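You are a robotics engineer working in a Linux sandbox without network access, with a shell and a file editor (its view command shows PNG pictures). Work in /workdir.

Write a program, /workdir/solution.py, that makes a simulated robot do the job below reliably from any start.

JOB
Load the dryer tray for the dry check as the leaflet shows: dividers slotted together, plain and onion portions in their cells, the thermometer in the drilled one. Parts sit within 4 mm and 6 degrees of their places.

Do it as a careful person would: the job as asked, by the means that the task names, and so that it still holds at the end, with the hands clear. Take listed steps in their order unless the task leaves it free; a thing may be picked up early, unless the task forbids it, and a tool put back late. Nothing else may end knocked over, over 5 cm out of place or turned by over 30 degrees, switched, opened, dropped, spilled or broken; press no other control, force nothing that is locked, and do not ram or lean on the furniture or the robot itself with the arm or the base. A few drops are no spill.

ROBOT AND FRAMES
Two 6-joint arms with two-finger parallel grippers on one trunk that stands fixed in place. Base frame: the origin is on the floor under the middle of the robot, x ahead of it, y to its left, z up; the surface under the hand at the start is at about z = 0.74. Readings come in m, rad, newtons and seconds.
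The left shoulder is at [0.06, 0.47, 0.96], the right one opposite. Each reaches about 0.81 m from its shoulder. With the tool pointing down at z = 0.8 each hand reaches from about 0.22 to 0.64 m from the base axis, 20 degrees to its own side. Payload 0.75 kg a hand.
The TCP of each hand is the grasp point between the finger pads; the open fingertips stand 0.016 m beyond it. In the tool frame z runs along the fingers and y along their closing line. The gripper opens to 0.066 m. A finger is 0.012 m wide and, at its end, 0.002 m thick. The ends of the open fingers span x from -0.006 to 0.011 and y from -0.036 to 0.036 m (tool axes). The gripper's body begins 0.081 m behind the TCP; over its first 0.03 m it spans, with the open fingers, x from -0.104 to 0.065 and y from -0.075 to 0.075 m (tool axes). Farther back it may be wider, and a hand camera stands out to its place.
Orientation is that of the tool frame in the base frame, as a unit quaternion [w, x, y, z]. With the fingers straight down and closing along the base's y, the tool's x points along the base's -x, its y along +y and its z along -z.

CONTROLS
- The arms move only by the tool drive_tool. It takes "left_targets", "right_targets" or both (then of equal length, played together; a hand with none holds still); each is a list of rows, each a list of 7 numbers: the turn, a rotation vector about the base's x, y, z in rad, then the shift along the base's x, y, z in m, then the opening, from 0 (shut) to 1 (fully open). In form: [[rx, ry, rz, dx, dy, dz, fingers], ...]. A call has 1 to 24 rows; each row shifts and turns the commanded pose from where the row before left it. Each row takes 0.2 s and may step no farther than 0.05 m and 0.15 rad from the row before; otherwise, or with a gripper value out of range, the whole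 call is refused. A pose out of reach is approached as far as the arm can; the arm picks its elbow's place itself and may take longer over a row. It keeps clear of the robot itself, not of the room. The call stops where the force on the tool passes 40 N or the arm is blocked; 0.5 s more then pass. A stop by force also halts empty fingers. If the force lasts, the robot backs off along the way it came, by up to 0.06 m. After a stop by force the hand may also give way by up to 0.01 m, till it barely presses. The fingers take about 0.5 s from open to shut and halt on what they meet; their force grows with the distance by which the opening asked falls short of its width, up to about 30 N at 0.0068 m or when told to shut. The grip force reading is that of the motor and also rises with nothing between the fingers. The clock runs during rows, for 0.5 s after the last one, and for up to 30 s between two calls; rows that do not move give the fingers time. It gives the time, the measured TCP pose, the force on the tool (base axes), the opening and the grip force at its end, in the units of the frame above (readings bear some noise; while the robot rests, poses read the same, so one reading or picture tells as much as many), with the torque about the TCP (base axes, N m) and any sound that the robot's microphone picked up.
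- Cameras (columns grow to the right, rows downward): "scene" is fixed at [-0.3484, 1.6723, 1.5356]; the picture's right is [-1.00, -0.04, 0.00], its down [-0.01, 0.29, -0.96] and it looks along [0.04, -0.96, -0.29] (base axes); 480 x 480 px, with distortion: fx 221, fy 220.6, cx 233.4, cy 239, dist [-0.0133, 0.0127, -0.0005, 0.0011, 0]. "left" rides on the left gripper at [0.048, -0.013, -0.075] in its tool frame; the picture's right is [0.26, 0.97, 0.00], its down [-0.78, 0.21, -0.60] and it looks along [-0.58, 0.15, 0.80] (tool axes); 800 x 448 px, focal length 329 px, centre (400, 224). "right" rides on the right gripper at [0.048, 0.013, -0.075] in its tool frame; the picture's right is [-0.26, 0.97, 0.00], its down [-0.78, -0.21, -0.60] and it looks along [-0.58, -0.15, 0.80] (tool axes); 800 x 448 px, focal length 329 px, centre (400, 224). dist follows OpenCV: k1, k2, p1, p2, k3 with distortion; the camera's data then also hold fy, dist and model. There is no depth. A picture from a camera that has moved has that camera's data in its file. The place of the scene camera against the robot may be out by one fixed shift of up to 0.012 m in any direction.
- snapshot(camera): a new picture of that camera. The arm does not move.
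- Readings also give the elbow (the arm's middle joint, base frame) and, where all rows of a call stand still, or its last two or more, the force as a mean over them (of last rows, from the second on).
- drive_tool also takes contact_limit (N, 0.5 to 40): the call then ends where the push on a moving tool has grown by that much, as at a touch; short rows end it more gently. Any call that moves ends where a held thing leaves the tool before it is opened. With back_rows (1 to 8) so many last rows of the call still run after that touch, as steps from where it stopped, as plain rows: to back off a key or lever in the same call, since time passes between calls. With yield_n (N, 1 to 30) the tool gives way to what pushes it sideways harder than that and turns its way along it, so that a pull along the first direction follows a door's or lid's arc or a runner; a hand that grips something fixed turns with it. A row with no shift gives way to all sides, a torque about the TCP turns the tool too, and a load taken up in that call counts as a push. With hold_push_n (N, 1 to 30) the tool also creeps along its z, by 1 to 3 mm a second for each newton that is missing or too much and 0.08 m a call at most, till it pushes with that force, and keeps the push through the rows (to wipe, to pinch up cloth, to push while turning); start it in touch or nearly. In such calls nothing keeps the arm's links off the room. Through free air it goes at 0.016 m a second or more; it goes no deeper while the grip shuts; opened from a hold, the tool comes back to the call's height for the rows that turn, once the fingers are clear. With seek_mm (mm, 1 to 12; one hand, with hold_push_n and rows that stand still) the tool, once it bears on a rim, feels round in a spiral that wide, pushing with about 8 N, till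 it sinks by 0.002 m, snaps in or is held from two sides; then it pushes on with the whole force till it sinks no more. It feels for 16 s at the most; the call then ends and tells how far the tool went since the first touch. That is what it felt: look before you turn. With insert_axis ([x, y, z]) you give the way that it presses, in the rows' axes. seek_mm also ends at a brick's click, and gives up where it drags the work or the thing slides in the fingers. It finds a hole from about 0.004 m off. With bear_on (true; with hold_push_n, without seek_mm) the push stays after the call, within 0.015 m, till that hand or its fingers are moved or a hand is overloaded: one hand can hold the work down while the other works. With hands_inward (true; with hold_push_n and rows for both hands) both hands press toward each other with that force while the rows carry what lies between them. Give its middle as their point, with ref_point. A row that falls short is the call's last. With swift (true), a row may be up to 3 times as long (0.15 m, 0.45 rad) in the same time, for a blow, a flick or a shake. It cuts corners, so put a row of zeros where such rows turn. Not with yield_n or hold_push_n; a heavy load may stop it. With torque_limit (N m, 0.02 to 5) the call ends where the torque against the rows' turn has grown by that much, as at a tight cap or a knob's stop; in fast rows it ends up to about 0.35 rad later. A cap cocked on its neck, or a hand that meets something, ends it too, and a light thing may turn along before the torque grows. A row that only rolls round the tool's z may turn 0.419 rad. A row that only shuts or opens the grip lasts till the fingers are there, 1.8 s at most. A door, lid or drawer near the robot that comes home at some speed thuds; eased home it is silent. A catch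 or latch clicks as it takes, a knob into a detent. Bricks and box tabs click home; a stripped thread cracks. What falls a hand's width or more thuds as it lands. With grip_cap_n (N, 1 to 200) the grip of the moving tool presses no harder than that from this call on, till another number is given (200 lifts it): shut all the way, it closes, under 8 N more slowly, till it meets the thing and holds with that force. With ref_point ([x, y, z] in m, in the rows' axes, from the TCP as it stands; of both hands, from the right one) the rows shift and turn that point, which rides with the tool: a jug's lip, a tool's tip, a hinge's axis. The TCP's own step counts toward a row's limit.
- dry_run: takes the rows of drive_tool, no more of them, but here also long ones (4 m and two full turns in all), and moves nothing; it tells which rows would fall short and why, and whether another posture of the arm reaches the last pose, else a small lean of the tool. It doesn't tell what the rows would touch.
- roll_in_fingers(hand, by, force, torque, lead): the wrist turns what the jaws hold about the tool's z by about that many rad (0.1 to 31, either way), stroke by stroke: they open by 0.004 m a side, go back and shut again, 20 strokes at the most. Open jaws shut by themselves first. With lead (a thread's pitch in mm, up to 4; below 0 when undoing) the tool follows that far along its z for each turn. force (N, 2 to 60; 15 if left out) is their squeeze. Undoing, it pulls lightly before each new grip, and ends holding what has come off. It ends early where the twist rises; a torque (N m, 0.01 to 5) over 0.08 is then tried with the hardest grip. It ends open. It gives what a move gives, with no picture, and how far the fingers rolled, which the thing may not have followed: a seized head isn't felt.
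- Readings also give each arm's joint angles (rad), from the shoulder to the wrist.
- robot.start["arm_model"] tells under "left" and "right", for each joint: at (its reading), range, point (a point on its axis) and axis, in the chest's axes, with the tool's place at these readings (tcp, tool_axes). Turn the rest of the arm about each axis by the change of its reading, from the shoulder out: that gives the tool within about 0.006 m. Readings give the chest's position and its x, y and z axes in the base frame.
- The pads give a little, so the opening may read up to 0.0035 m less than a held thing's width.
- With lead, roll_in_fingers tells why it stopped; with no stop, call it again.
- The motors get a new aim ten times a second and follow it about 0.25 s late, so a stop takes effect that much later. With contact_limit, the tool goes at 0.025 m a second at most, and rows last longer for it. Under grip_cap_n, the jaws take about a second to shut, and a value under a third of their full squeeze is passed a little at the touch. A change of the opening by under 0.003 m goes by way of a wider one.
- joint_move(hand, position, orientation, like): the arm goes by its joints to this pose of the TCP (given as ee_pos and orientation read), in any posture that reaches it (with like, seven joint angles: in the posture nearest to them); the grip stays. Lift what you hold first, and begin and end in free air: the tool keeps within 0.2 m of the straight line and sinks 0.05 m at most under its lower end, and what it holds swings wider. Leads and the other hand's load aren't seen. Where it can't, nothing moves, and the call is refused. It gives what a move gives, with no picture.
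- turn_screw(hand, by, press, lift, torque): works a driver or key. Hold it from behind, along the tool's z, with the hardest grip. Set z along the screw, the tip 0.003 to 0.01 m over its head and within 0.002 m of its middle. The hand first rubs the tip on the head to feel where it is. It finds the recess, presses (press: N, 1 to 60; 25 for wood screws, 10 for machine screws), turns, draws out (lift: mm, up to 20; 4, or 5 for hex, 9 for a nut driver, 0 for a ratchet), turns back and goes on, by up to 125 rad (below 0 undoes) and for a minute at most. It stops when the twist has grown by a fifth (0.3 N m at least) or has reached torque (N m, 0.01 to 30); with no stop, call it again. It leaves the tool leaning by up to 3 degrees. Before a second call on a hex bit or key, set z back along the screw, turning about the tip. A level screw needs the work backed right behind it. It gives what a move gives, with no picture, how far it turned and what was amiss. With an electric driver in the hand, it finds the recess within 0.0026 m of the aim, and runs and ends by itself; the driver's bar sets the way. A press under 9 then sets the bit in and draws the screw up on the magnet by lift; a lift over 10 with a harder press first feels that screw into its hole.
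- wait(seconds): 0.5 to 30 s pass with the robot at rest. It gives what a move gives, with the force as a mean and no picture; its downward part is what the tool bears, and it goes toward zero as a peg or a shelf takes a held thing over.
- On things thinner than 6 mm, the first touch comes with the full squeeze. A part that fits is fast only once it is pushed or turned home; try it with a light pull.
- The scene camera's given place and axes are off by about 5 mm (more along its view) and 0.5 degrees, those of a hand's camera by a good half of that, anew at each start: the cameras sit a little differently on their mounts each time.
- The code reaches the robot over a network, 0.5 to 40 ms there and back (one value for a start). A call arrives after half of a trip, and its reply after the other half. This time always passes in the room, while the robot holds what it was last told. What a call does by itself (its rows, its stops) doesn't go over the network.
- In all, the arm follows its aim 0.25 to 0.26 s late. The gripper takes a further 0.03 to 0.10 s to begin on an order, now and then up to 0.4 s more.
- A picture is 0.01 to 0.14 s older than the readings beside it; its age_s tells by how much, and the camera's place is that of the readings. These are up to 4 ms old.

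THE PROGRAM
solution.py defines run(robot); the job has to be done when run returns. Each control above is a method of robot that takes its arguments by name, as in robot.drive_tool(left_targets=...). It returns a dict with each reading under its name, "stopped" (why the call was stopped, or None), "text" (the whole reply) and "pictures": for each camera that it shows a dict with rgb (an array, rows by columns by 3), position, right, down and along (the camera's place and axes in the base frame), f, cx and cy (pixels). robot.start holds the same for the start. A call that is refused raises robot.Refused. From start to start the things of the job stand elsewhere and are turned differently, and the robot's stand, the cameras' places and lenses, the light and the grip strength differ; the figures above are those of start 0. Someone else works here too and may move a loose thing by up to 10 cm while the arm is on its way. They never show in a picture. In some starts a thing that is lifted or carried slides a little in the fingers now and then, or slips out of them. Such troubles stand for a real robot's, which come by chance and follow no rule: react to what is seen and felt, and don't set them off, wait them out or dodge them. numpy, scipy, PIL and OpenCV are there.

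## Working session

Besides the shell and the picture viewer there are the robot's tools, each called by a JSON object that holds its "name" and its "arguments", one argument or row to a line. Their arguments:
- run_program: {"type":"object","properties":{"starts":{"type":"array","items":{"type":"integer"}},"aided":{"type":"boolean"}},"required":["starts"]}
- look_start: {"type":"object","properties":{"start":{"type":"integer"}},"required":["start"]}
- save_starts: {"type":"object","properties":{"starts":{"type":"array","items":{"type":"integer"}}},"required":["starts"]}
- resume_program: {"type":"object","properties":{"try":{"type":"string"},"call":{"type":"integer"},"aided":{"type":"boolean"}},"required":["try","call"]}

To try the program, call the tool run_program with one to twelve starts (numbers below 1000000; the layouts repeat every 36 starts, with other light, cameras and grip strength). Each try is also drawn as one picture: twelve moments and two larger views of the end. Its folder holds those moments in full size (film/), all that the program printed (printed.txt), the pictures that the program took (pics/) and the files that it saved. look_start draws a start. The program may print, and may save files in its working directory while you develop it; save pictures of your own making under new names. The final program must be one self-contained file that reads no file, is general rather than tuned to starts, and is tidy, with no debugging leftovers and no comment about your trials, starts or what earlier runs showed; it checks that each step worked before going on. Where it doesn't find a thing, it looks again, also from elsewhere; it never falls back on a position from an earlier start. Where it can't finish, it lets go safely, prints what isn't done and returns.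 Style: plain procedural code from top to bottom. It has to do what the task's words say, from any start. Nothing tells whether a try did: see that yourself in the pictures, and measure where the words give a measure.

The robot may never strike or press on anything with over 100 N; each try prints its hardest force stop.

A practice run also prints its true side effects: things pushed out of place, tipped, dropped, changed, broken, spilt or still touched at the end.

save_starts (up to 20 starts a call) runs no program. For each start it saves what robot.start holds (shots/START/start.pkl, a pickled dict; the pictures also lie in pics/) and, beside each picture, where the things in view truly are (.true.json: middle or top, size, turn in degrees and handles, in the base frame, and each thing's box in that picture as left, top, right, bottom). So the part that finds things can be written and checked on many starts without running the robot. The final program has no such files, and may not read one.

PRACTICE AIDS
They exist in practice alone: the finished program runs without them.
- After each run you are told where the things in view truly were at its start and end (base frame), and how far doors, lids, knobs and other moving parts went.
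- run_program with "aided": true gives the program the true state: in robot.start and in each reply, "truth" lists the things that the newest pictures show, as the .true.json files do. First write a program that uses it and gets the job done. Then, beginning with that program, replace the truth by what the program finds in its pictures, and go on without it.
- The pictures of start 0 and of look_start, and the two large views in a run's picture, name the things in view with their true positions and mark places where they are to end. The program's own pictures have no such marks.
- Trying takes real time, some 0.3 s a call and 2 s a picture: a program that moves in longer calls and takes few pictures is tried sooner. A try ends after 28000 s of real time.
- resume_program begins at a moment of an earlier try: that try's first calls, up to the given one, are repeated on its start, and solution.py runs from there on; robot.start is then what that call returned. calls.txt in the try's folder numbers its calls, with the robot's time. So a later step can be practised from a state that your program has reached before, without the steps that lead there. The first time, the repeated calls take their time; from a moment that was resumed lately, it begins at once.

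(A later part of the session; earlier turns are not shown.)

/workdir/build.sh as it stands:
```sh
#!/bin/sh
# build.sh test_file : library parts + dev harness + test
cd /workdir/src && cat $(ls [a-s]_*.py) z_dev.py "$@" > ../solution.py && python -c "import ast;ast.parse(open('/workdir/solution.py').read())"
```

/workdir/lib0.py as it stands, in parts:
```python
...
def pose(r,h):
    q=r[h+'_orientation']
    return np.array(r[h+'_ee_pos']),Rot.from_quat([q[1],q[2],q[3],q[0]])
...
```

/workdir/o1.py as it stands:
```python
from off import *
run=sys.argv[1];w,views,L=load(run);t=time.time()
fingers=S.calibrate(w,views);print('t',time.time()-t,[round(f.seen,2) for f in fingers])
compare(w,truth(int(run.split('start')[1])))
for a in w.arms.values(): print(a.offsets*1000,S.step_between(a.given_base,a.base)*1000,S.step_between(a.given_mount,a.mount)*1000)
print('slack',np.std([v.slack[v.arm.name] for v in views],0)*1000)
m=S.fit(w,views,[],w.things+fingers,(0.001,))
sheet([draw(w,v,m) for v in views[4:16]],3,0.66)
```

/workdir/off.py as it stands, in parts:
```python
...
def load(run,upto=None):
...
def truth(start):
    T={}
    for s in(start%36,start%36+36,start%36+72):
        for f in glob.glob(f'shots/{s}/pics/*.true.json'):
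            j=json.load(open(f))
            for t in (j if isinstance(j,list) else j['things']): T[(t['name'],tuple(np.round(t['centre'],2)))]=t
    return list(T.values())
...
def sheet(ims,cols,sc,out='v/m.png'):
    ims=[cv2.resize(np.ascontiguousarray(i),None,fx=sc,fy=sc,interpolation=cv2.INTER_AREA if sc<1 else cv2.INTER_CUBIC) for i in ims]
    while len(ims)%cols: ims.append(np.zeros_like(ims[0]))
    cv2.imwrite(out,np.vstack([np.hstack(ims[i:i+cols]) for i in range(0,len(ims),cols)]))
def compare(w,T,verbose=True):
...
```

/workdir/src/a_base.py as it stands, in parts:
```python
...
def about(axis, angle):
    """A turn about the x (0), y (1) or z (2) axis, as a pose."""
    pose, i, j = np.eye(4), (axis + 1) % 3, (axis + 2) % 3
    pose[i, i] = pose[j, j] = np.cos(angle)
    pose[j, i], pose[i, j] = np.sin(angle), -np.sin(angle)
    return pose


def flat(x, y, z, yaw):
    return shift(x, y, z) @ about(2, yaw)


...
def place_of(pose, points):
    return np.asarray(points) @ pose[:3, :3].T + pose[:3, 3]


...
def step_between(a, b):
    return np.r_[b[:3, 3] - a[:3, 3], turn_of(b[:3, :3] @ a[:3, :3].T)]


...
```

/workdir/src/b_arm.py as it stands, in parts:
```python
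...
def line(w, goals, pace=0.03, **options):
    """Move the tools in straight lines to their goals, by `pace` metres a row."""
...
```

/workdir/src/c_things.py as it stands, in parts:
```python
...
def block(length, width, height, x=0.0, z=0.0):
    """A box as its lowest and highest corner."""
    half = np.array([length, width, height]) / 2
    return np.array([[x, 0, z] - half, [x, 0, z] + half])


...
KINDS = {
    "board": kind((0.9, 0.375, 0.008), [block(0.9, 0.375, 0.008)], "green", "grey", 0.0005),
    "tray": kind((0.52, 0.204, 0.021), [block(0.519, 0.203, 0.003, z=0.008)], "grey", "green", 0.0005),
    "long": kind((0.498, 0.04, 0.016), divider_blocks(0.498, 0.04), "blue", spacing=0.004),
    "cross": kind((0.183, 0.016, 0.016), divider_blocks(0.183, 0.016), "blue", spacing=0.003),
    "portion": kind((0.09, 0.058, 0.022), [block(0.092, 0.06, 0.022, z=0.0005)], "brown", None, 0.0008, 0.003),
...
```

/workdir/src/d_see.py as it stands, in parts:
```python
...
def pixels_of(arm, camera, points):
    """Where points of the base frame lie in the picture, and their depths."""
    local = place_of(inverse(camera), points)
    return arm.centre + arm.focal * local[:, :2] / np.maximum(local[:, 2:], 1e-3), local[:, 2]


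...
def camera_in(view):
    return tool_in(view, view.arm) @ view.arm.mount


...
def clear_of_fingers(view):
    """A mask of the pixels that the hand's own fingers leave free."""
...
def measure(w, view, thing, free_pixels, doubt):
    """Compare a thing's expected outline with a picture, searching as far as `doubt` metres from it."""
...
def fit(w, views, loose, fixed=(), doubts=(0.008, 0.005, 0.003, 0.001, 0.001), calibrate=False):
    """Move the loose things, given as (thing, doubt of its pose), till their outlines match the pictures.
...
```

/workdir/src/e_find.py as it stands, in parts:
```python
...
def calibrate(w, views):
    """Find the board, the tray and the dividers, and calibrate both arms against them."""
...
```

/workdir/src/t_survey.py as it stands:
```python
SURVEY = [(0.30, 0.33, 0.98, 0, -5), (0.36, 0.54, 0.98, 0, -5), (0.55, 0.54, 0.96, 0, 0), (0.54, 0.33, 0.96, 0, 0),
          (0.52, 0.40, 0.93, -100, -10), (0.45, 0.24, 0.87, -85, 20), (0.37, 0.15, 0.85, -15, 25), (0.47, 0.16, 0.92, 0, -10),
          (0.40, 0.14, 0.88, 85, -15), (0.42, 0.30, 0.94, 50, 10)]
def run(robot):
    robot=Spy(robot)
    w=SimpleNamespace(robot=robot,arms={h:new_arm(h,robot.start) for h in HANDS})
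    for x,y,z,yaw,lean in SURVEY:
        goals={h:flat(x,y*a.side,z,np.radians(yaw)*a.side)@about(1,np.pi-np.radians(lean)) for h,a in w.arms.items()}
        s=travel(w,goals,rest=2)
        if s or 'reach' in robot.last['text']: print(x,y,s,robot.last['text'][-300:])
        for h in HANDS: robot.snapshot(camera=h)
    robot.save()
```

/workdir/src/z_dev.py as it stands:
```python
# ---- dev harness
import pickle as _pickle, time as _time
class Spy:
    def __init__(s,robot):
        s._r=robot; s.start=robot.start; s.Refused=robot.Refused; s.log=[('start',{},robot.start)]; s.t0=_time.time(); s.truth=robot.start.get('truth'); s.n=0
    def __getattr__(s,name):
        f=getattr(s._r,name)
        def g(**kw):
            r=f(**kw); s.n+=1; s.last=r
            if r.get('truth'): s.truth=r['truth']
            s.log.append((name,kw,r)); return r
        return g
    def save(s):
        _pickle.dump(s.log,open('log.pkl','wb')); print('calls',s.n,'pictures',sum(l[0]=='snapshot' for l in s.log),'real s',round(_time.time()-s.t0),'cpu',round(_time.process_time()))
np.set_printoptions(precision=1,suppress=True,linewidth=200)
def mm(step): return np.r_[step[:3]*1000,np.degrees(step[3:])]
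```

```bash
cd /workdir && ./build.sh t_survey.py && python o1.py 010_start15; ls runs; ls runs/010_start15; cat shots/15/pics/*scene.true.json | head -c 1500
```

```text
t 26.312655448913574 [np.float64(0.96), np.float64(0.94)]
dryer tray     [ 5.2 -5.   0.9] -0.5 tilt 0 0 seen 0.62 score 0.00
long divider   [ 4.9 -4.   0. ] -0.4 tilt 0 0 seen 0.84 score 0.74
cross divider  [ 5.6 -3.9 -0. ] -0.4 tilt 0 0 seen 0.86 score 0.79
cross divider  [ 5.4 -3.7 -0. ] -0.4 tilt 0 0 seen 0.78 score 0.78
cross divider  [ 3.1 -3.9  0. ] -0.3 tilt 0 0 seen 0.83 score 0.70
cross divider  [ 3.  -3.9  0. ] -0.3 tilt 0 0 seen 0.76 score 0.68
plain beef por [ 8.8 -4.6 -2.7] -5.4 tilt 5 0 seen 0.53 score 0.81
onion beef por [ 5.7 -3.3 -2.8] -2.0 tilt 4 0 seen 0.58 score 0.80
drilled onion  [-1.  -6.8  0. ] -0.3 tilt 3 0 seen 0.43 score 0.78
onion beef por [ 4.1 -3.2 -2.3] -1.5 tilt 7 0 seen 0.55 score 0.77
plain beef por [ 4.8 -1.9 -1.6] -2.2 tilt 4 0 seen 0.56 score 0.76
onion beef por [-1.3 -0.8  0.3] -0.5 tilt 4 0 seen 0.51 score 0.75
onion beef por [-1.4 -3.8  2. ] 0.1 tilt 9 0 seen 0.60 score 0.73
plain beef por [ 5.2 -4.1 -0.6] -2.3 tilt 3 0 seen 0.57 score 0.71
onion beef por [ 5.  -3.  -1.3] -0.4 tilt 9 0 seen 0.68 score 0.71
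plain beef por [12.6 -4.7 -2.9] 0.7 tilt 11 6 seen 0.74 score 0.69
[ -4.6 -10.3   8.8  39.9 -42.1 -40.7] [ 0.2 -1.1  1.8  0.1  4.9  1.6] [ 1.6  0.4 -0.6  1.3 -1.1 -0.4]
[  6.1 -11.3  -1.3 -45.8  -1.5  12.3] [-0.1  1.2 -0.3 -9.2  8.3  2.2] [ 1.4 -3.9  0.2 -0.3 -1.5 -0.1]
slack [0.3 0.4 0.3 0.8 0.7 1. ]
002_start1
004_start0
005_start5
006_start3
007_start3
008_start5
009_start5
010_start0
010_start14
010_start15
010_start17
010_start22
010_start30
calls.txt
film
film.png
log.pkl
pics
printed.txt
solution.py
{"time_s": 0.0, "things": [{"name": "dryer tray", "centre": [0.628, 0.07, 0.758], "size": [0.52, 0.204, 0.021], "yaw": -90.0, "tilt": 0, "foot_top_z": [0.748, 0.769], "box": [79, 257, 139, 283]}, {"name": "long divider", "centre": [0.48, 0.07, 0.756], "size": [0.498, 0.04, 0.016], "yaw": -90.0, "tilt": 0, "foot_top_z": [0.748, 0.764], "box": [95, 262, 144, 284]}, {"name": "cross divider", "centre": [0.397, 0.185, 0.756], "size": [0.183, 0.016, 0.016], "yaw": -90.0, "tilt": 0, "foot_top_z": [0.748, 0.764], "box": [113, 274, 125, 281]}, {"name": "cross divider", "centre": [0.398, -0.045, 0.756], "size": [0.183, 0.016, 0.016], "yaw": -90.0, "tilt": 0, "foot_top_z": [0.748, 0.764], "box": [128, 265, 144, 274]}, {"name": "cross divider", "centre": [0.437, 0.185, 0.756], "size": [0.183, 0.016, 0.016], "yaw": -90.0, "tilt": 0, "foot_top_z": [0.748, 0.764]}, {"name": "cross divider", "centre": [0.438, -0.045, 0.756], "size": [0.183, 0.016, 0.016], "yaw": -90.0, "tilt": 0, "foot_top_z": [0.748, 0.764], "box": [126, 264, 142, 273]}, {"name": "plain beef portion", "centre": [0.5, 0.432, 0.759], "size": [0.09, 0.058, 0.022], "yaw": 97.0, "tilt": 0, "foot_top_z": [0.748, 0.77], "box": [74, 284, 88, 292]}, {"name": "plain beef portion", "centre": [0.505, 0.593, 0.751], "size": [0.09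, 0.058, 0.022], "yaw": 135.0, "tilt": 0, "foot_top_z": [0.74, 0.762], "box": [54, 293, 67, 301]}, {"name": "plain beef portion", "centre": [0.594, 0.401, 0.759], "size": [0.09, 0.058, 0.022], "yaw": 177.0, "til
```

View /workdir/v/m.png

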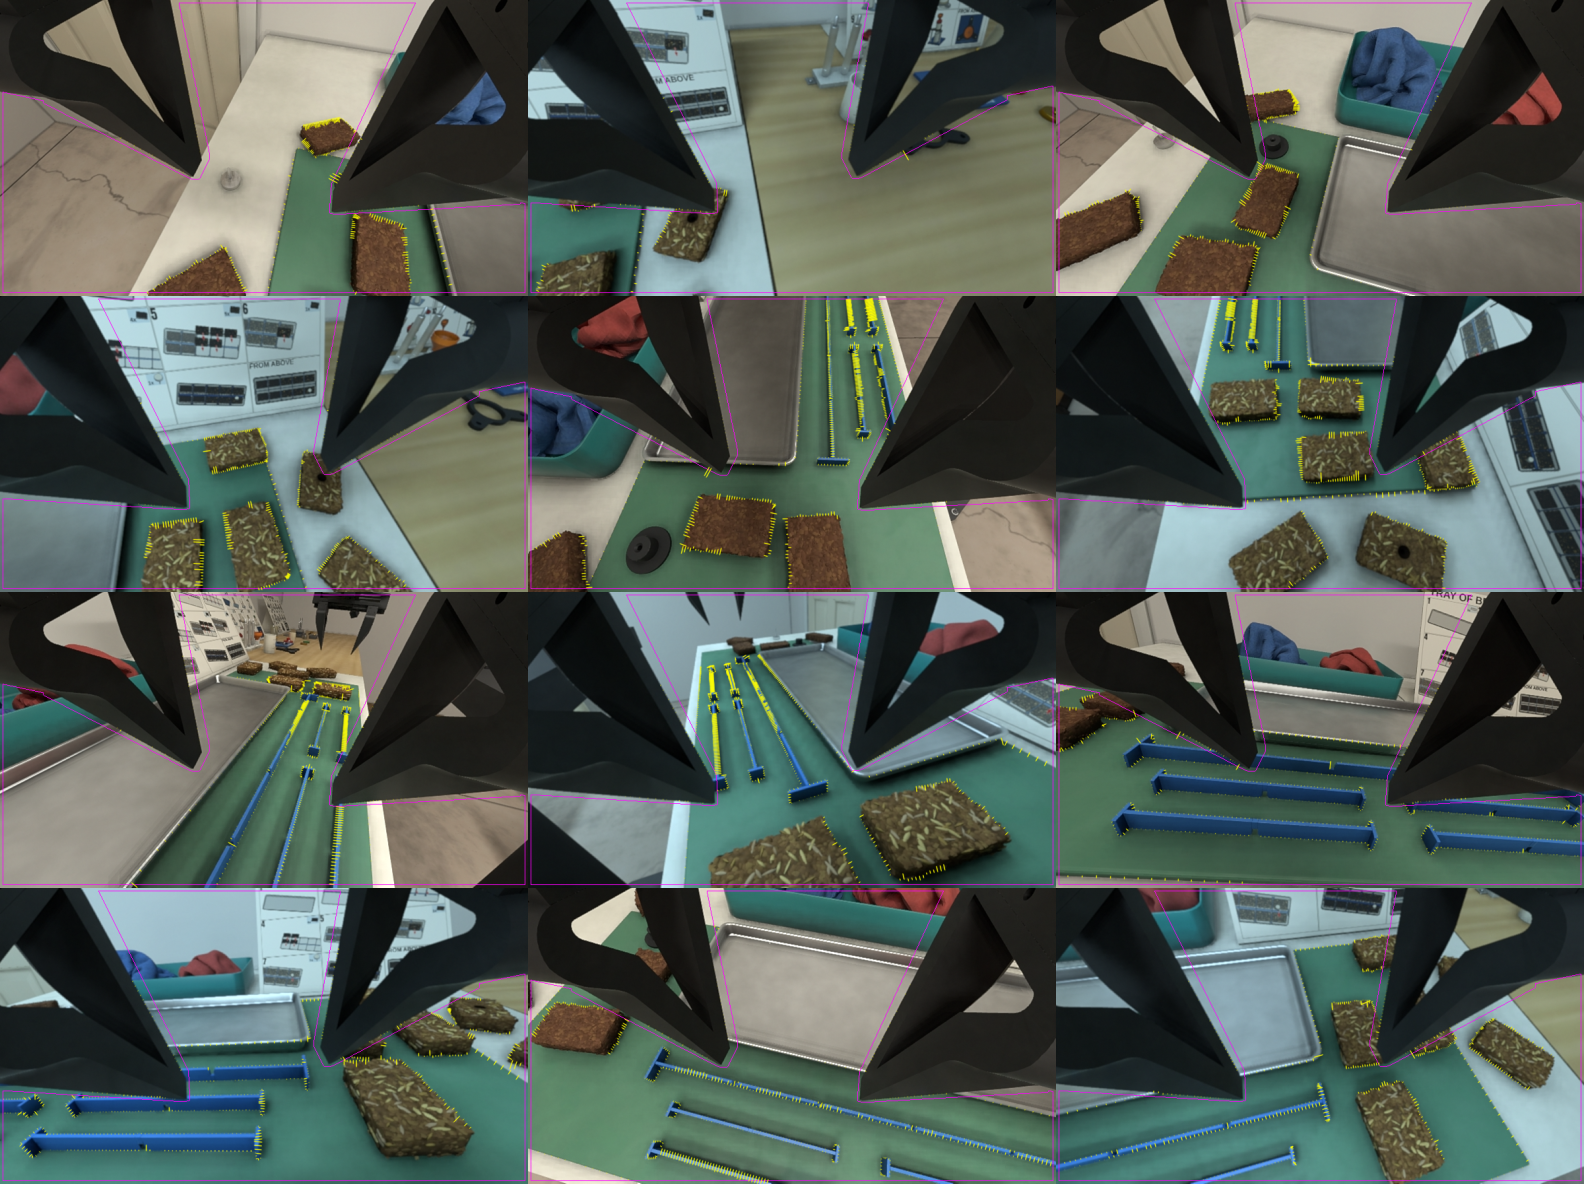

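View /workdir/runs/010_start15/film.png

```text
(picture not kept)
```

```bash
cd /workdir && cat > o2.py <<'EOF'
from off import *
for run in sys.argv[1:]:
    w,views,L=load(run);fingers=S.calibrate(w,views)
    for v in views: v.colours=None
    w.robot=None
    pickle.dump((w,views,fingers),open(f'v/cal_{run}.pkl','wb'))
    print(run);compare(w,truth(int(run.split('start')[1])))
EOF
(python o2.py 010_start0 010_start14 010_start15 > v/a.txt 2>&1 &) ; python o2.py 010_start17 010_start22 010_start30 > v/b.txt 2>&1; sleep 5; cat v/a.txt v/b.txt
```

```text
010_start0
dryer tray     [ 4.1 -1.1  0.9] -0.0 tilt 0 0 seen 0.58 score 0.00
long divider   [ 3.5 -1.  -0. ] -0.0 tilt 0 0 seen 0.83 score 0.74
cross divider  [ 3.4 -1.1 -0. ] -0.1 tilt 0 0 seen 0.90 score 0.78
cross divider  [ 3.5 -1.1  0. ] -0.0 tilt 0 0 seen 0.89 score 0.76
cross divider  [ 3.3 -1.2 -0. ] -0.1 tilt 0 0 seen 0.74 score 0.76
cross divider  [ 3.4 -1.1  0.1] -0.0 tilt 0 0 seen 0.79 score 0.72
plain beef por [ 7.9  0.4 -3.5] -1.7 tilt 8 0 seen 0.57 score 0.83
onion beef por [ 6.9 -3.2 -0.5] -0.1 tilt 15 8 seen 0.62 score 0.82
plain beef por [ 8.1 -0.2 -2.2] 0.2 tilt 8 6 seen 0.60 score 0.82
onion beef por [ 7.3  0.  -2.8] -1.8 tilt 3 0 seen 0.60 score 0.80
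plain beef por [ 2.6  2.  -2.1] -0.6 tilt 3 0 seen 0.51 score 0.80
onion beef por [ 8.3 -1.5 -5.5] -0.9 tilt 5 0 seen 0.60 score 0.80
drilled onion  [ 9.7 -1.9 -3.7] -2.7 tilt 10 10 seen 0.60 score 0.78
onion beef por [ 1.4 -0.8 -1.2] -4.8 tilt 4 0 seen 0.46 score 0.78
plain beef por [ 5.1  2.8 -2.6] -0.3 tilt 11 6 seen 0.68 score 0.77
onion beef por [ 1.9 -2.   0.7] 2.1 tilt 8 0 seen 0.62 score 0.73
010_start14
dryer tray     [-1.3  6.   0.8] 0.5 tilt 0 0 seen 0.63 score 0.00
long divider   [-1.5  4.6  0.1] 0.5 tilt 0 0 seen 0.83 score 0.75
cross divider  [-2.7  3.9  0. ] 0.5 tilt 0 0 seen 0.89 score 0.78
cross divider  [-0.7  3.3  0. ] 0.6 tilt 0 0 seen 0.74 score 0.69
cross divider  [-0.4  3.7 -0. ] 0.6 tilt 0 0 seen 0.84 score 0.68
cross divider  [-1.3  3.2 -0. ] 0.7 tilt 0 0 seen 0.65 score 0.57
plain beef por [-8.1  1.4 -0.7] 0.4 tilt 11 10 seen 0.48 score 0.90
plain beef por [-1.5  2.6 -2.2] 0.5 tilt 5 0 seen 0.59 score 0.82
plain beef por [-7.2  4.2 -1.2] -1.9 tilt 9 0 seen 0.48 score 0.82
plain beef por [-3.8  9.3 -3. ] -2.3 tilt 6 0 seen 0.61 score 0.81
onion beef por [ 7.7  6.8 -1.6] 0.5 tilt 4 0 seen 0.56 score 0.80
onion beef por [ 4.5  0.1 -0.9] 1.1 tilt 2 0 seen 0.47 score 0.78
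onion beef por [ 2.1  0.  -4. ] 2.0 tilt 7 0 seen 0.59 score 0.74
onion beef por [ 3.4  4.1 -2. ] 2.8 tilt 7 0 seen 0.55 score 0.74
onion beef por [ 7.6  6.6 -3.8] 1.2 tilt 3 0 seen 0.64 score 0.70
drilled onion  [ 8.4  6.7 -2.2] 3.2 tilt 7 0 seen 0.56 score 0.66
010_start15
dryer tray     [ 5.2 -5.   0.9] -0.5 tilt 0 0 seen 0.62 score 0.00
long divider   [ 4.9 -4.   0. ] -0.4 tilt 0 0 seen 0.84 score 0.74
cross divider  [ 5.6 -3.9 -0. ] -0.4 tilt 0 0 seen 0.86 score 0.79
cross divider  [ 5.4 -3.7 -0. ] -0.4 tilt 0 0 seen 0.78 score 0.78
cross divider  [ 3.1 -3.9  0. ] -0.3 tilt 0 0 seen 0.83 score 0.70
cross divider  [ 3.  -3.9  0. ] -0.3 tilt 0 0 seen 0.76 score 0.68
plain beef por [ 8.8 -4.6 -2.7] -5.4 tilt 5 0 seen 0.53 score 0.81
onion beef por [ 5.7 -3.3 -2.8] -2.0 tilt 4 0 seen 0.58 score 0.80
drilled onion  [-1.  -6.8  0. ] -0.3 tilt 3 0 seen 0.43 score 0.78
onion beef por [ 4.1 -3.2 -2.3] -1.5 tilt 7 0 seen 0.55 score 0.77
plain beef por [ 4.8 -1.9 -1.6] -2.2 tilt 4 0 seen 0.56 score 0.76
onion beef por [-1.3 -0.8  0.3] -0.5 tilt 4 0 seen 0.51 score 0.75
onion beef por [-1.4 -3.8  2. ] 0.1 tilt 9 0 seen 0.60 score 0.73
plain beef por [ 5.2 -4.1 -0.6] -2.3 tilt 3 0 seen 0.57 score 0.71
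onion beef por [ 5.  -3.  -1.3] -0.4 tilt 9 0 seen 0.68 score 0.71
plain beef por [12.6 -4.7 -2.9] 0.7 tilt 11 6 seen 0.74 score 0.69
010_start17
dryer tray     [-2.6 -0.9  0.9] -0.4 tilt 0 0 seen 0.58 score 0.00
long divider   [-3.2  0.1 -0. ] -0.4 tilt 0 0 seen 0.71 score 0.73
cross divider  [-3.2  0.6 -0. ] -0.5 tilt 0 0 seen 0.89 score 0.76
cross divider  [-3.3 -0.   0. ] -0.4 tilt 0 0 seen 0.77 score 0.75
cross divider  [-4.   0.7  0. ] -0.4 tilt 0 0 seen 0.87 score 0.74
cross divider  [-4.1 -0.6  0. ] -0.5 tilt 0 0 seen 0.76 score 0.69
plain beef por [ 0.8 -3.8 -2.1] -0.3 tilt 11 6 seen 0.61 score 0.86
drilled onion  [-7.  -4.6  1.1] 0.4 tilt 1 0 seen 0.58 score 0.85
onion beef por [-0.2  0.4 -3. ] -1.8 tilt 5 0 seen 0.55 score 0.83
onion beef por [-7.7  2.5  0.1] 0.5 tilt 2 0 seen 0.57 score 0.81
plain beef por [-4.2  3.2  1.2] -0.1 tilt 0 0 seen 0.62 score 0.80
plain beef por [-6.1 -1.   0.8] -0.7 tilt 1 0 seen 0.58 score 0.79
plain beef por [-5.3  0.9 -0.7] -1.4 tilt 4 0 seen 0.56 score 0.77
onion beef por [-7.7  3.3  2.4] 0.7 tilt 7 0 seen 0.51 score 0.77
onion beef por [-1.   1.9 -0.2] -1.4 tilt 2 0 seen 0.53 score 0.76
onion beef por [-5.6 -1.9 -2.9] 0.9 tilt 2 0 seen 0.44 score 0.73
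010_start22
dryer tray     [ 0.2 -0.2  0.8] 0.1 tilt 0 0 seen 0.57 score 0.00
long divider   [ 0.8 -0.7 -0. ] 0.2 tilt 0 0 seen 0.77 score 0.72
cross divider  [ 0.6 -1.  -0. ] 0.1 tilt 0 0 seen 0.79 score 0.77
cross divider  [ 1.1 -0.5 -0. ] 0.2 tilt 0 0 seen 0.92 score 0.71
cross divider  [-0.1 -1.4  0. ] -0.1 tilt 0 0 seen 0.81 score 0.69
cross divider  [-64.6 -28.7  -0. ] 5.5 tilt 0 0 seen 0.84 score 0.57
plain beef por [ 2.7 -2.3 -1.8] 0.6 tilt 10 6 seen 0.65 score 0.85
plain beef por [-5.  -0.8  1.3] 0.7 tilt 1 0 seen 0.61 score 0.84
onion beef por [-2.  -3.7 -0.4] 0.5 tilt 3 0 seen 0.57 score 0.80
plain beef por [ 2.9 -1.5 -3.6] 2.6 tilt 6 0 seen 0.57 score 0.79
drilled onion  [ 5.5 -1.2 -4.1] 1.9 tilt 5 0 seen 0.54 score 0.79
plain beef por [-1.5  0.4 -2.5] 2.7 tilt 6 0 seen 0.45 score 0.78
onion beef por [ 2.1 -1.9 -2.7] 4.2 tilt 5 0 seen 0.49 score 0.76
onion beef por [-1.1 -0.5  0.3] 1.0 tilt 13 5 seen 0.58 score 0.75
onion beef por [-1.4 -0.6  2. ] 0.7 tilt 13 8 seen 0.59 score 0.75
onion beef por [ 4.3 -1.9 -2.7] 2.9 tilt 6 0 seen 0.57 score 0.75
010_start30
dryer tray     [-3.5 -2.4  0.9] -0.4 tilt 0 0 seen 0.58 score 0.00
long divider   [-4.  -1.5  0. ] -0.4 tilt 0 0 seen 0.73 score 0.68
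cross divider  [-3.2 -1.2 -0. ] -0.5 tilt 0 0 seen 0.83 score 0.75
cross divider  [-3.3 -0.8  0. ] -0.3 tilt 0 0 seen 0.81 score 0.73
cross divider  [-4.2 -0.6  0. ] -0.7 tilt 0 0 seen 0.91 score 0.71
cross divider  [-43.  -11.6   0. ] -1.4 tilt 0 0 seen 0.85 score 0.65
onion beef por [-8.5 -4.5  0.3] -0.3 tilt 3 0 seen 0.56 score 0.86
plain beef por [-1.5  2.5 -1.7] -1.0 tilt 19 12 seen 0.68 score 0.84
plain beef por [-3.3 -3.2  0.3] -0.9 tilt 3 0 seen 0.64 score 0.83
drilled onion  [-5.2  0.1  0.7] -0.2 tilt 4 0 seen 0.59 score 0.81
onion beef por [-8.6 -5.7  0.7] 0.2 tilt 2 0 seen 0.52 score 0.78
plain beef por [-2.3  0.4 -0.2] -0.6 tilt 8 0 seen 0.66 score 0.78
onion beef por [-9.4  1.1  0.3] 0.2 tilt 3 0 seen 0.53 score 0.77
plain beef por [ 1.4  0.4 -1.5] -1.0 tilt 7 0 seen 0.58 score 0.77
onion beef por [-8.9 -5.  -1.4] 1.2 tilt 6 0 seen 0.58 score 0.77
onion beef por [-2.6 -0.8 -2. ] -3.0 tilt 5 0 seen 0.55 score 0.75
```

```bash
cd /workdir && cat >> off.py <<'EOF'
def cal(run):
    w,views,fingers=pickle.load(open(f'v/cal_{run}.pkl','rb'))
    for t in w.things+fingers: t.kind=S.KINDS[t.name]
    return w,views,fingers
def gauge(w,T):
    "pose G with estimate = G @ truth, from the dividers"
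    A=[];B=[]
    for t in w.things:
        if t.name in('long','cross'):
            x=min((x for x in T if t.name in x['name']),key=lambda x:np.linalg.norm(np.array(x['centre'])-t.pose[:3,3]))
            if np.linalg.norm(np.array(x['centre'])-t.pose[:3,3])<0.015:
                P=S.flat(*x['centre'],np.radians(x['yaw']))
                e=np.array([[-.08,0,0],[.08,0,0]])*(3 if t.name=='long' else 1)
                a=S.place_of(P,e);b=S.place_of(t.pose,e)
                if np.linalg.norm(a[0]-b[0])>.05:b=b[::-1]
                A+=list(a);B+=list(b)
    A=np.array(A)[:,:2];B=np.array(B)[:,:2];a=A-A.mean(0);b=B-B.mean(0)
    th=np.arctan2((a[:,0]*b[:,1]-a[:,1]*b[:,0]).sum(),(a*b).sum());G=S.about(2,th);G[:2,3]=B.mean(0)-G[:2,:2]@A.mean(0)
    return G
def crop(w,view,pose,size,px=300,pad=1.25,edges=True):
    cam=S.camera_in(view);P=S.place_of(pose,S.CORNERS*size);p,d=S.pixels_of(view.arm,cam,P)
    if d.min()<0.03 or (np.abs(p.mean(0)-view.arm.centre)>view.arm.centre-10).any(): return None
    c=(p.min(0)+p.max(0))/2;r=(p.max(0)-p.min(0)).max()/2*pad;k=px/2/r
    M=np.array([[-k,0,px/2+k*c[0]],[0,-k,px/2+k*c[1]]])
    im=cv2.warpAffine(np.ascontiguousarray(view.rgb[:,:,::-1]),M,(px,px),flags=cv2.INTER_CUBIC)
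    im=np.uint8(255*(im/255.)**0.75)
    q=np.int32((p@M[:,:2].T+M[:,2])*16)
    if edges:
      for i in range(8):
        for j in(1,2,4):
            if not i&j: cv2.line(im,tuple(q[i]),tuple(q[i|j]),(0,255,255),1,cv2.LINE_AA,4)
    return im,r
EOF
cat > o3.py <<'EOF'
from off import *
out=[]
for run in ['010_start15','010_start0','010_start17']:
    w,views,fingers=cal(run);T=truth(int(run.split('start')[1]));G=gauge(w,T)
    for x in T:
        if 'portion' in x['name'] and x['tilt']==0:
            P=G@S.flat(*x['centre'],np.radians(x['yaw']))
            for v in views:
                c=crop(w,v,P,S.KINDS['portion'].size)
                if c and c[1]>75: out.append(c)
print(len(out));out.sort(key=lambda c:-c[1])
sheet([c[0] for c in out[3:27]],6,0.9)
EOF
python o3.py
```

```text
79
```

View /workdir/v/m.png

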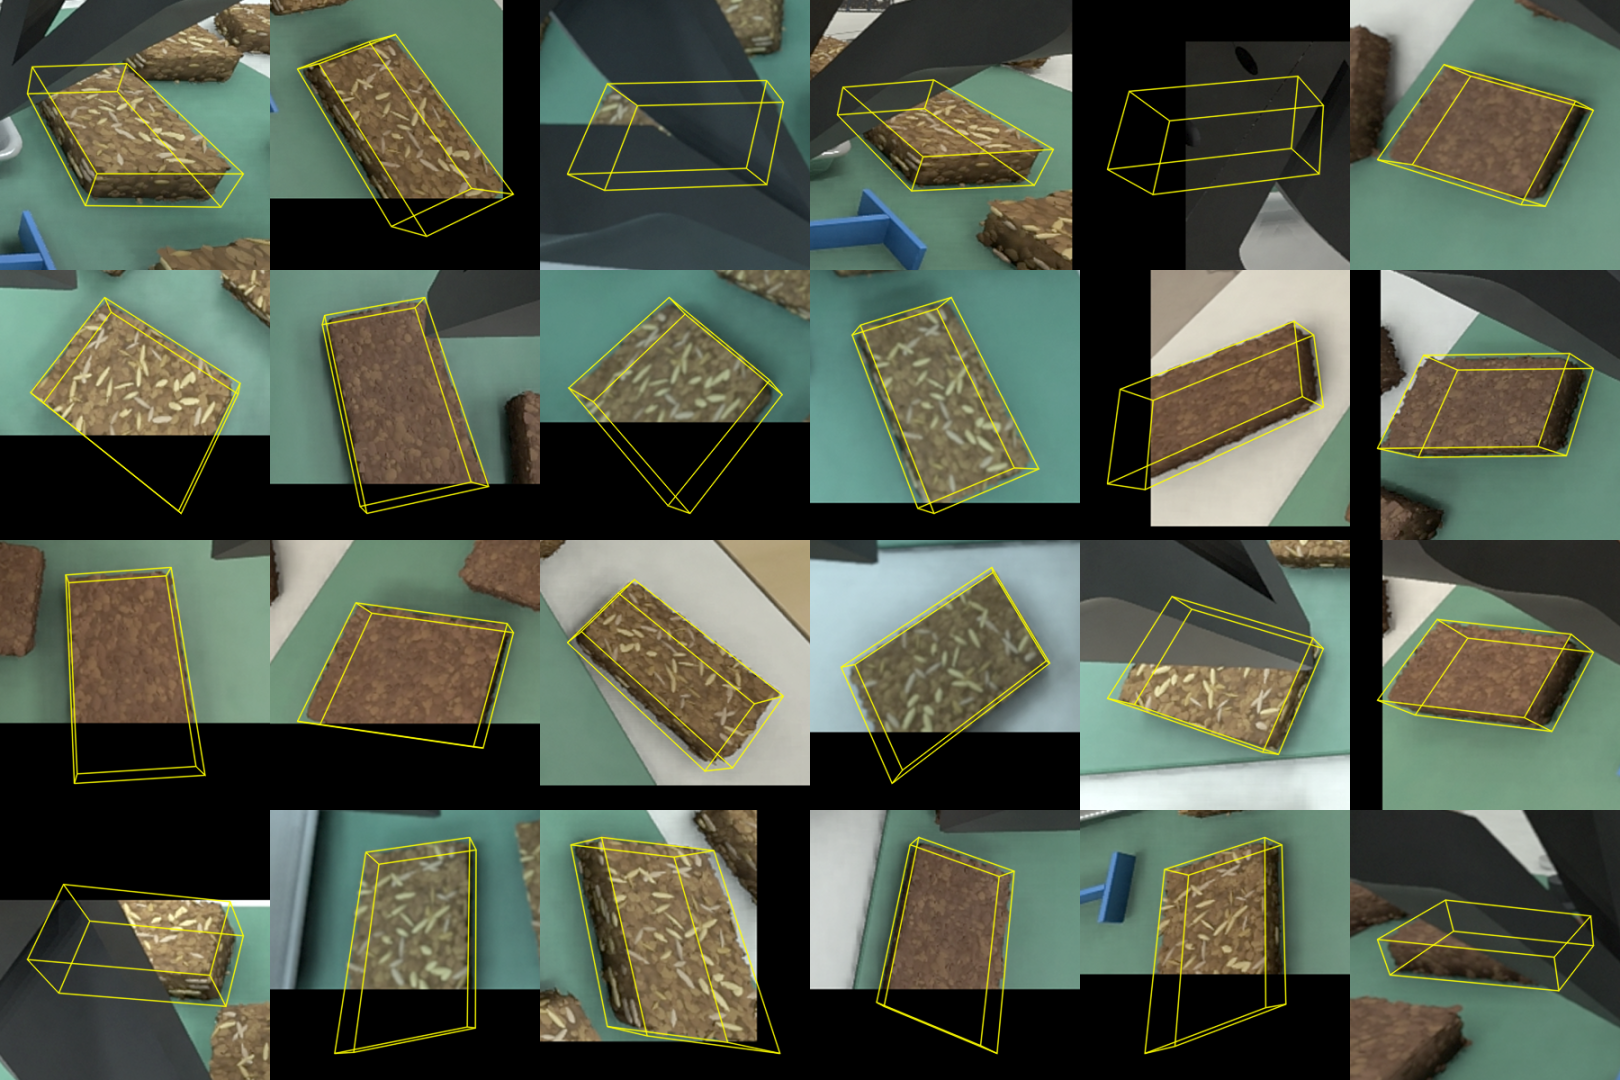

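```bash
cd /workdir && cat > o4.py <<'EOF'
from off import *
runs=['010_start15','010_start0','010_start17','010_start14','010_start22','010_start30']
D=[]
for run in runs:
    w,views,fingers=cal(run);T=truth(int(run.split('start')[1]));G=gauge(w,T)
    P=[]
    for t in w.things:
        if t.name=='portion':
            x=min((x for x in T if 'portion' in x['name']),key=lambda x:np.linalg.norm(np.array(x['centre'])-t.pose[:3,3]))
            if x['tilt']==0: t.pose=G@S.flat(*x['centre'],np.radians(x['yaw']));t.x=x;P.append(t)
    D.append((w,views,P))
K=S.KINDS['portion'];K.blocks=[S.block(.087,.055,.020,z=-0.001)]
for it in range(3):
  A=[];b=[];lab=[]
  for w,views,P in D:
    S.fit(w,views,[(t,S.LYING) for t in P],[t for t in w.things if t.name!='portion'],(0.004,0.003))
    for v in views:
        m=S.clear_of_fingers(v)
        for t in P:
            f=S.measure(w,v,t,m,0.003)
            if f is None or not len(f.gaps): continue
            n=f.slopes[:,:3]@t.pose[:3,:3]
            ok=f.scale<0.0009
            A+=list(np.c_[np.abs(n[:,0]),np.abs(n[:,1]),np.maximum(n[:,2],0),np.maximum(-n[:,2],0),np.ones(len(n)),f.scale*1000][ok]);b+=list(f.gaps[ok]*1000);lab+=[t.x['name'][0]=='p']*ok.sum()
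  A=np.array(A);b=np.array(b);lab=np.array(lab)
  np.set_printoptions(precision=2)
  for cols in([0,1,2,3],[0,1,2,3,4],[0,1,2,3,4,5]):
    x=np.linalg.lstsq(A[:,cols],b,rcond=None)[0];print(it,len(b),x,np.std(b-A[:,cols]@x),b.std())
  for l in(0,1): print(l,np.linalg.lstsq(A[lab==l,:4],b[lab==l],rcond=None)[0])
  x=np.linalg.lstsq(A[:,:4],b,rcond=None)[0]/1000
  K.blocks[0]=K.blocks[0]+np.array([[-x[0],-x[1],-x[3]],[x[0],x[1],x[2]]]);print(K.blocks[0]*1000)
for (w,views,P),run in zip(D,runs):
    T=truth(int(run.split('start')[1]));G=gauge(w,T)
    for t in P:
        Q=G@S.flat(*t.x['centre'],np.radians(t.x['yaw']));d=S.step_between(Q,t.pose);print(run,t.x['name'][:5],d[:2]*1000,np.round(np.degrees(d[5]),1),round(t.seen,2),t.x['centre'][:2])
EOF
python o4.py
```

```text
0 14364 [ 0.04  0.03  0.4  -0.86] 0.8441929218235249 0.8866768321329951
0 14364 [-3.25 -3.26 -1.75 -3.02  3.8 ] 0.8020635521888356 0.8866768321329951
0 14364 [-3.25 -3.26 -1.75 -3.02  3.82 -0.02] 0.8020596776074014 0.8866768321329951
0 [ 0.01 -0.05  0.37 -0.87]
1 [ 0.11  0.18  0.51 -0.81]
[[-43.54 -27.53 -10.14]
 [ 43.54  27.53   9.4 ]]
1 14696 [-0.03 -0.01  0.31 -0.48] 0.8293031808837332 0.8470360037736033
1 14696 [-3.31 -3.28 -1.82 -2.62  3.77] 0.7876504422291744 0.8470360037736033
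1 14696 [-3.31 -3.28 -1.83 -2.62  3.82 -0.06] 0.7876231936850565 0.8470360037736033
0 [-0.06 -0.09  0.29 -0.53]
1 [ 0.02  0.14  0.4  -0.37]
[[-43.51 -27.52  -9.66]
 [ 43.51  27.52   9.71]]
2 14735 [-0.03 -0.01  0.22 -0.3 ] 0.818684468584533 0.8267097213099656
2 14735 [-3.33 -3.3  -1.92 -2.45  3.79] 0.7761398232656401 0.8267097213099656
2 14735 [-3.33 -3.3  -1.92 -2.45  3.81 -0.02] 0.7761362374569756 0.8267097213099656
0 [-0.06 -0.09  0.21 -0.36]
1 [ 0.02  0.14  0.3  -0.16]
[[-43.48 -27.51  -9.37]
 [ 43.48  27.51   9.93]]
010_start15 plain [0.09 0.58] 0.2 0.97 [0.594, 0.401]
010_start15 onion [0.89 0.06] 0.5 0.94 [0.556, -0.335]
010_start15 drill [ 2.   -0.17] -0.1 0.94 [0.618, -0.448]
010_start15 onion [0.37 0.47] 0.2 0.86 [0.556, -0.245]
010_start15 plain [-0.28  0.47] -0.6 0.95 [0.5, 0.432]
010_start15 onion [-0.07 -0.  ] 0.4 0.92 [0.436, -0.245]
010_start15 onion [ 1.85 -0.78] 0.3 0.96 [0.485, -0.445]
010_start15 plain [0.77 0.7 ] -0.6 0.97 [0.505, 0.593]
010_start15 onion [2.15 0.24] -0.4 0.94 [0.695, -0.337]
010_start0 plain [1.07 0.2 ] -0.4 0.97 [0.539, 0.327]
010_start0 onion [ 0.61 -0.23] 0.4 0.95 [0.506, -0.345]
010_start0 plain [0.81 0.53] 0.4 0.95 [0.431, 0.34]
010_start0 onion [ 1.06 -0.08] -0.1 0.95 [0.626, -0.345]
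010_start0 onion [-0.07 -0.31] 0.4 0.95 [0.386, -0.345]
010_start0 onion [ 2.02 -1.03] 0.4 0.97 [0.508, -0.525]
010_start17 drill [ 2.25 -1.8 ] 0.7 0.95 [0.399, -0.482]
010_start17 onion [2.28 0.62] 0.2 0.97 [0.541, -0.374]
010_start17 onion [ 0.66 -0.28] 0.4 0.92 [0.334, -0.288]
010_start17 plain [-0.38  0.59] -0.1 0.94 [0.357, 0.432]
010_start17 plain [-1.1   0.66] 0.0 0.95 [0.444, 0.544]
010_start17 plain [-0.97  0.35] -0.0 0.96 [0.462, 0.41]
010_start17 onion [ 1.05 -0.58] 0.9 0.95 [0.39, -0.378]
010_start17 onion [ 1.13 -0.26] 0.5 0.93 [0.454, -0.288]
010_start17 onion [ 2.96 -0.25] 1.4 0.97 [0.548, -0.492]
010_start14 plain [ 0.46 -0.14] -0.1 0.96 [0.581, 0.435]
010_start14 plain [-0.2  -0.42] 0.2 0.84 [0.456, 0.436]
010_start14 plain [1.28 0.48] -0.4 0.95 [0.595, 0.539]
010_start14 onion [ 1.62 -1.16] 0.1 0.92 [0.628, -0.415]
010_start14 onion [ 0.1  -0.37] 0.5 0.92 [0.436, -0.195]
010_start14 onion [ 0.91 -0.63] 0.7 0.94 [0.425, -0.319]
010_start14 onion [0.4  0.25] -0.1 0.94 [0.556, -0.195]
010_start14 onion [ 1.47 -0.02] 0.0 0.89 [0.676, -0.195]
010_start14 drill [ 2.64 -0.57] 0.7 0.93 [0.689, -0.308]
010_start22 plain [-0.31  0.53] 0.5 0.95 [0.412, 0.519]
010_start22 onion [-0.56 -0.7 ] 0.3 0.95 [0.348, -0.271]
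010_start22 plain [0.45 0.34] -0.0 0.97 [0.48, 0.385]
010_start22 drill [-0.53 -0.18] 0.1 0.96 [0.576, -0.335]
010_start22 plain [0.4  0.56] -0.5 0.95 [0.355, 0.385]
010_start22 onion [-0.77 -0.33] 0.2 0.94 [0.456, -0.245]
010_start22 onion [-0.44 -0.04] -0.0 0.96 [0.576, -0.245]
010_start30 onion [ 1.36 -0.96] 0.1 0.96 [0.381, -0.495]
010_start30 plain [0.78 0.54] -0.4 0.95 [0.306, 0.332]
010_start30 drill [ 1.51 -1.05] 0.9 0.95 [0.579, -0.415]
010_start30 onion [ 0.73 -0.3 ] 0.2 0.95 [0.576, -0.295]
010_start30 plain [1.25 0.74] 0.2 0.96 [0.45, 0.444]
010_start30 onion [-0.25 -1.12] 0.6 0.96 [0.336, -0.385]
010_start30 plain [ 0.4  -0.01] -0.1 0.97 [0.481, 0.335]
010_start30 onion [ 0.25 -0.94] 0.1 0.94 [0.456, -0.385]
010_start30 onion [ 0.27 -0.43] 0.5 0.93 [0.456, -0.295]
```

```bash
cd /workdir && cat > o5.py <<'EOF'
from off import *
np.set_printoptions(precision=3)
for s in (14,22,30):
    w,views,fingers=cal(f'010_start{s}');T=truth(s)
    print(s,[(x['centre'],x['yaw'],x['tilt']) for x in T if 'cross' in x['name']])
    print([t.pose[:3,3] for t in w.things if t.name=='cross'])
for s in range(36):
    T=truth(s)
    tr=[x for x in T if 'tray' in x['name']][0]['centre']
    print(s,tr[:2],[(x['centre'],x['size'],x['yaw'],x['tilt']) for x in T if 'therm' in x['name']], [(np.round(np.array(x['centre'])-tr,3)[:2].tolist(),x['yaw']) for x in T if 'divider' in x['name'] and (abs(x['yaw']+90)>1 or np.abs(np.array([-.148,-.191,-.231])-(x['centre'][0]-tr[0])).min()>.004)])
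print({x['name'] for s in range(36) for x in truth(s)})
EOF
python o5.py; cat runs/010_start22/printed.txt | head -20
```

```text
14 [([0.355, 0.142, 0.748], -90.0, 0), ([0.398, 0.005, 0.756], -90.0, 0), ([0.438, 0.235, 0.756], -90.0, 0), ([0.438, 0.005, 0.756], -90.0, 0)]
[array([0.435, 0.239, 0.756]), array([0.397, 0.008, 0.756]), array([0.438, 0.009, 0.756]), array([0.354, 0.145, 0.748])]
22 [([0.282, 0.168, 0.756], 83.0, 0), ([0.337, 0.185, 0.756], -90.0, 0), ([0.337, -0.045, 0.756], -90.0, 0)]
[array([0.338, 0.184, 0.756]), array([ 0.338, -0.046,  0.756]), array([0.282, 0.167, 0.756]), array([ 0.272, -0.074,  0.756])]
30 [([0.298, 0.135, 0.756], -90.0, 0), ([0.338, 0.135, 0.756], -90.0, 0), ([0.336, -0.084, 0.756], -89.0, 0)]
[array([0.335, 0.134, 0.756]), array([0.295, 0.134, 0.756]), array([ 0.332, -0.085,  0.756]), array([ 0.293, -0.096,  0.756])]
0 [0.579, -0.03] [] []
1 [0.578, 0.02] [] []
2 [0.536, 0.027] [] []
3 [0.579, 0.07] [] []
4 [0.578, 0.02] [] []
5 [0.529, 0.02] [] [([-0.248, 0.135], 92.0)]
6 [0.629, 0.07] [] []
7 [0.579, 0.07] [] []
8 [0.529, 0.02] [] [([-0.252, -0.103], 80.0), ([-0.2, 0.151], 92.0)]
9 [0.528, 0.12] [] [([-0.241, -0.083], -99.0)]
10 [0.536, 0.024] [] []
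11 [0.578, -0.03] [] [([-0.249, 0.081], 97.0)]
12 [0.579, 0.07] [] []
13 [0.529, 0.07] [] []
14 [0.629, 0.12] [] [([-0.274, 0.022], -90.0)]
15 [0.628, 0.07] [] []
16 [0.529, 0.07] [([0.405, 0.455, 0.768], [0.03, 0.03, 0.041], -166.0, 180)] [([-0.247, -0.094], 93.0)]
17 [0.528, 0.027] [] []
18 [0.578, 0.07] [] []
19 [0.529, 0.02] [] [([-0.248, 0.129], -98.0)]
20 [0.536, 0.028] [] []
21 [0.579, -0.03] [] [([-0.256, 0.265], 99.0)]
22 [0.529, 0.07] [([0.58, 0.386, 0.763], [0.03, 0.03, 0.041], -14.0, 92)] [([-0.247, 0.098], 83.0)]
23 [0.579, -0.03] [([0.632, 0.385, 0.768], [0.03, 0.03, 0.041], 9.0, 180)] []
24 [0.579, -0.03] [] []
25 [0.529, -0.03] [([0.397, 0.435, 0.764], [0.03, 0.03, 0.041], 169.0, 159)] []
26 [0.579, 0.02] [] []
27 [0.579, -0.03] [] [([-0.256, -0.151], 80.0)]
28 [0.528, 0.02] [] []
29 [0.578, 0.07] [] []
30 [0.529, 0.02] [([0.674, 0.321, 0.749], [0.03, 0.03, 0.041], 78.0, 66)] []
31 [0.528, 0.02] [] []
32 [0.528, 0.02] [] []
33 [0.579, -0.03] [([0.721, 0.333, 0.76], [0.03, 0.03, 0.041], -151.0, 180)] []
34 [0.578, -0.03] [] [([-0.247, 0.167], 77.0), ([-0.236, -0.083], -91.0)]
35 [0.579, -0.08] [] []
{'onion beef portion', 'plain beef portion', 'long divider', 'drilled onion portion', 'dryer tray', 'green board', 'button thermometer', 'cross divider'}
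calls 30 pictures 20 real s 58 cpu 2
```

```bash
cd /workdir && ls runs/006_start3/pics | grep png | tr '\n' ' ' | head -c 900; python - <<'EOF'
import cv2,glob,numpy as np
f=[g for k in('033','036') for g in glob.glob(f'/workdir/runs/006_start3/pics/{k}*.png')]
print(f)
cv2.imwrite('/workdir/v/m.png',np.hstack([cv2.imread(g)[::-1,::-1] for g in f]))
EOF
```

```text
000_left.png 000_right.png 000_scene.png 002_right.png 004_right.png 006_right.png 008_right.png 011_right.png 013_right.png 015_right.png 017_right.png 020_right.png 022_right.png 024_right.png 026_right.png 029_right.png 031_right.png 033_right.png 036_right.png 038_right.png 040_right.png 044_right.png 046_right.png 048_right.png 050_right.png 052_right.png 055_right.png ['/workdir/runs/006_start3/pics/033_right.png', '/workdir/runs/006_start3/pics/036_right.png']
```

View /workdir/v/m.png

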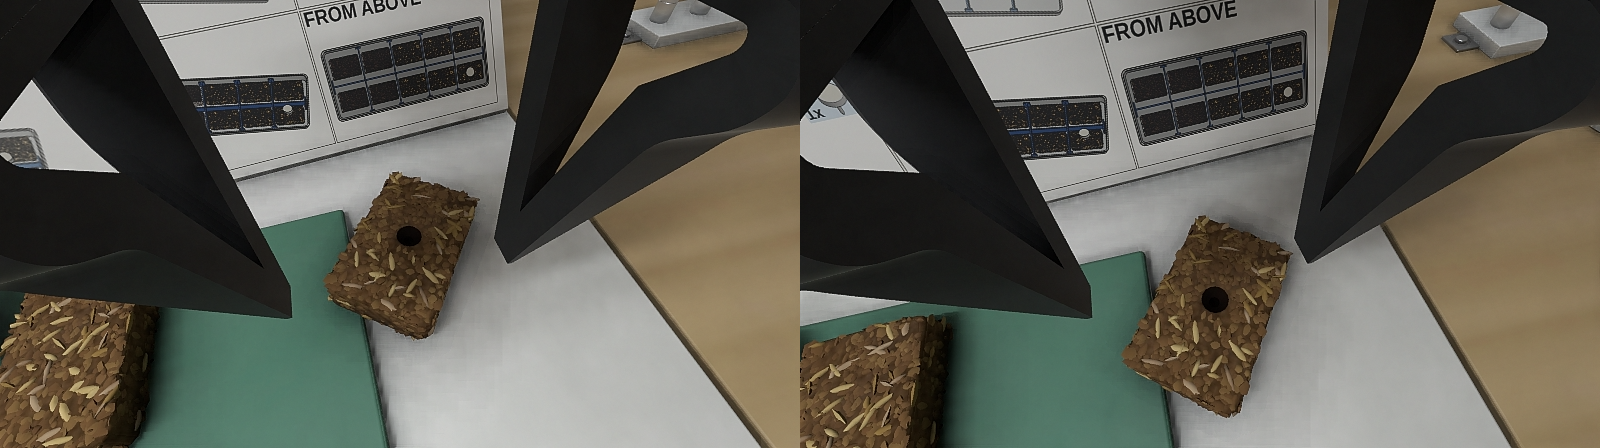

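```bash
cd /workdir && cat > o6.py <<'EOF'
from off import *
ims=[]
for run,ids in (('010_start0',(7,15,12,14)),('010_start17',(7,15,12,14))):
  w,views,fingers=cal(run);tx,ty=w.tray.pose[:2,3];print(tx,ty,w.board.pose[:3,3])
  for i in ids:
    v=views[i];im=np.ascontiguousarray(v.rgb[:,:,::-1]);cam=S.camera_in(v)
    def seg(a,b,col):
        P=np.linspace(a,b,40)+[tx,ty,0];p,d=S.pixels_of(v.arm,cam,P);p=p[d>0.03]
        if len(p)>1: cv2.polylines(im,[np.int32(np.clip(p,-5000,5000)*16)],False,col,1,cv2.LINE_AA,4)
    for x in(0.14,0.18):
        seg([x,-.6,.74],[x,.5,.74],(0,255,255))
    for y in np.arange(-.6,.51,.1): seg([.12,y,.74],[.2,y,.74],(0,255,255) if abs(y)>.01 else (0,0,255))
    for z in(.8,.9,1.0): seg([.14,-.6,z],[.14,.5,z],(255,0,255))
    for y in np.arange(-.6,.51,.2): seg([.14,y,.74],[.14,y,1.0],(255,0,255))
    ims.append(im[::-1,::-1])
sheet(ims,2,0.9)
EOF
python o6.py
```

```text
0.5830572094569783 -0.031099189506706874 [ 0.5 -0.   0.7]
0.5254192716735769 0.026055575092069305 [0.4 0.  0.7]
```

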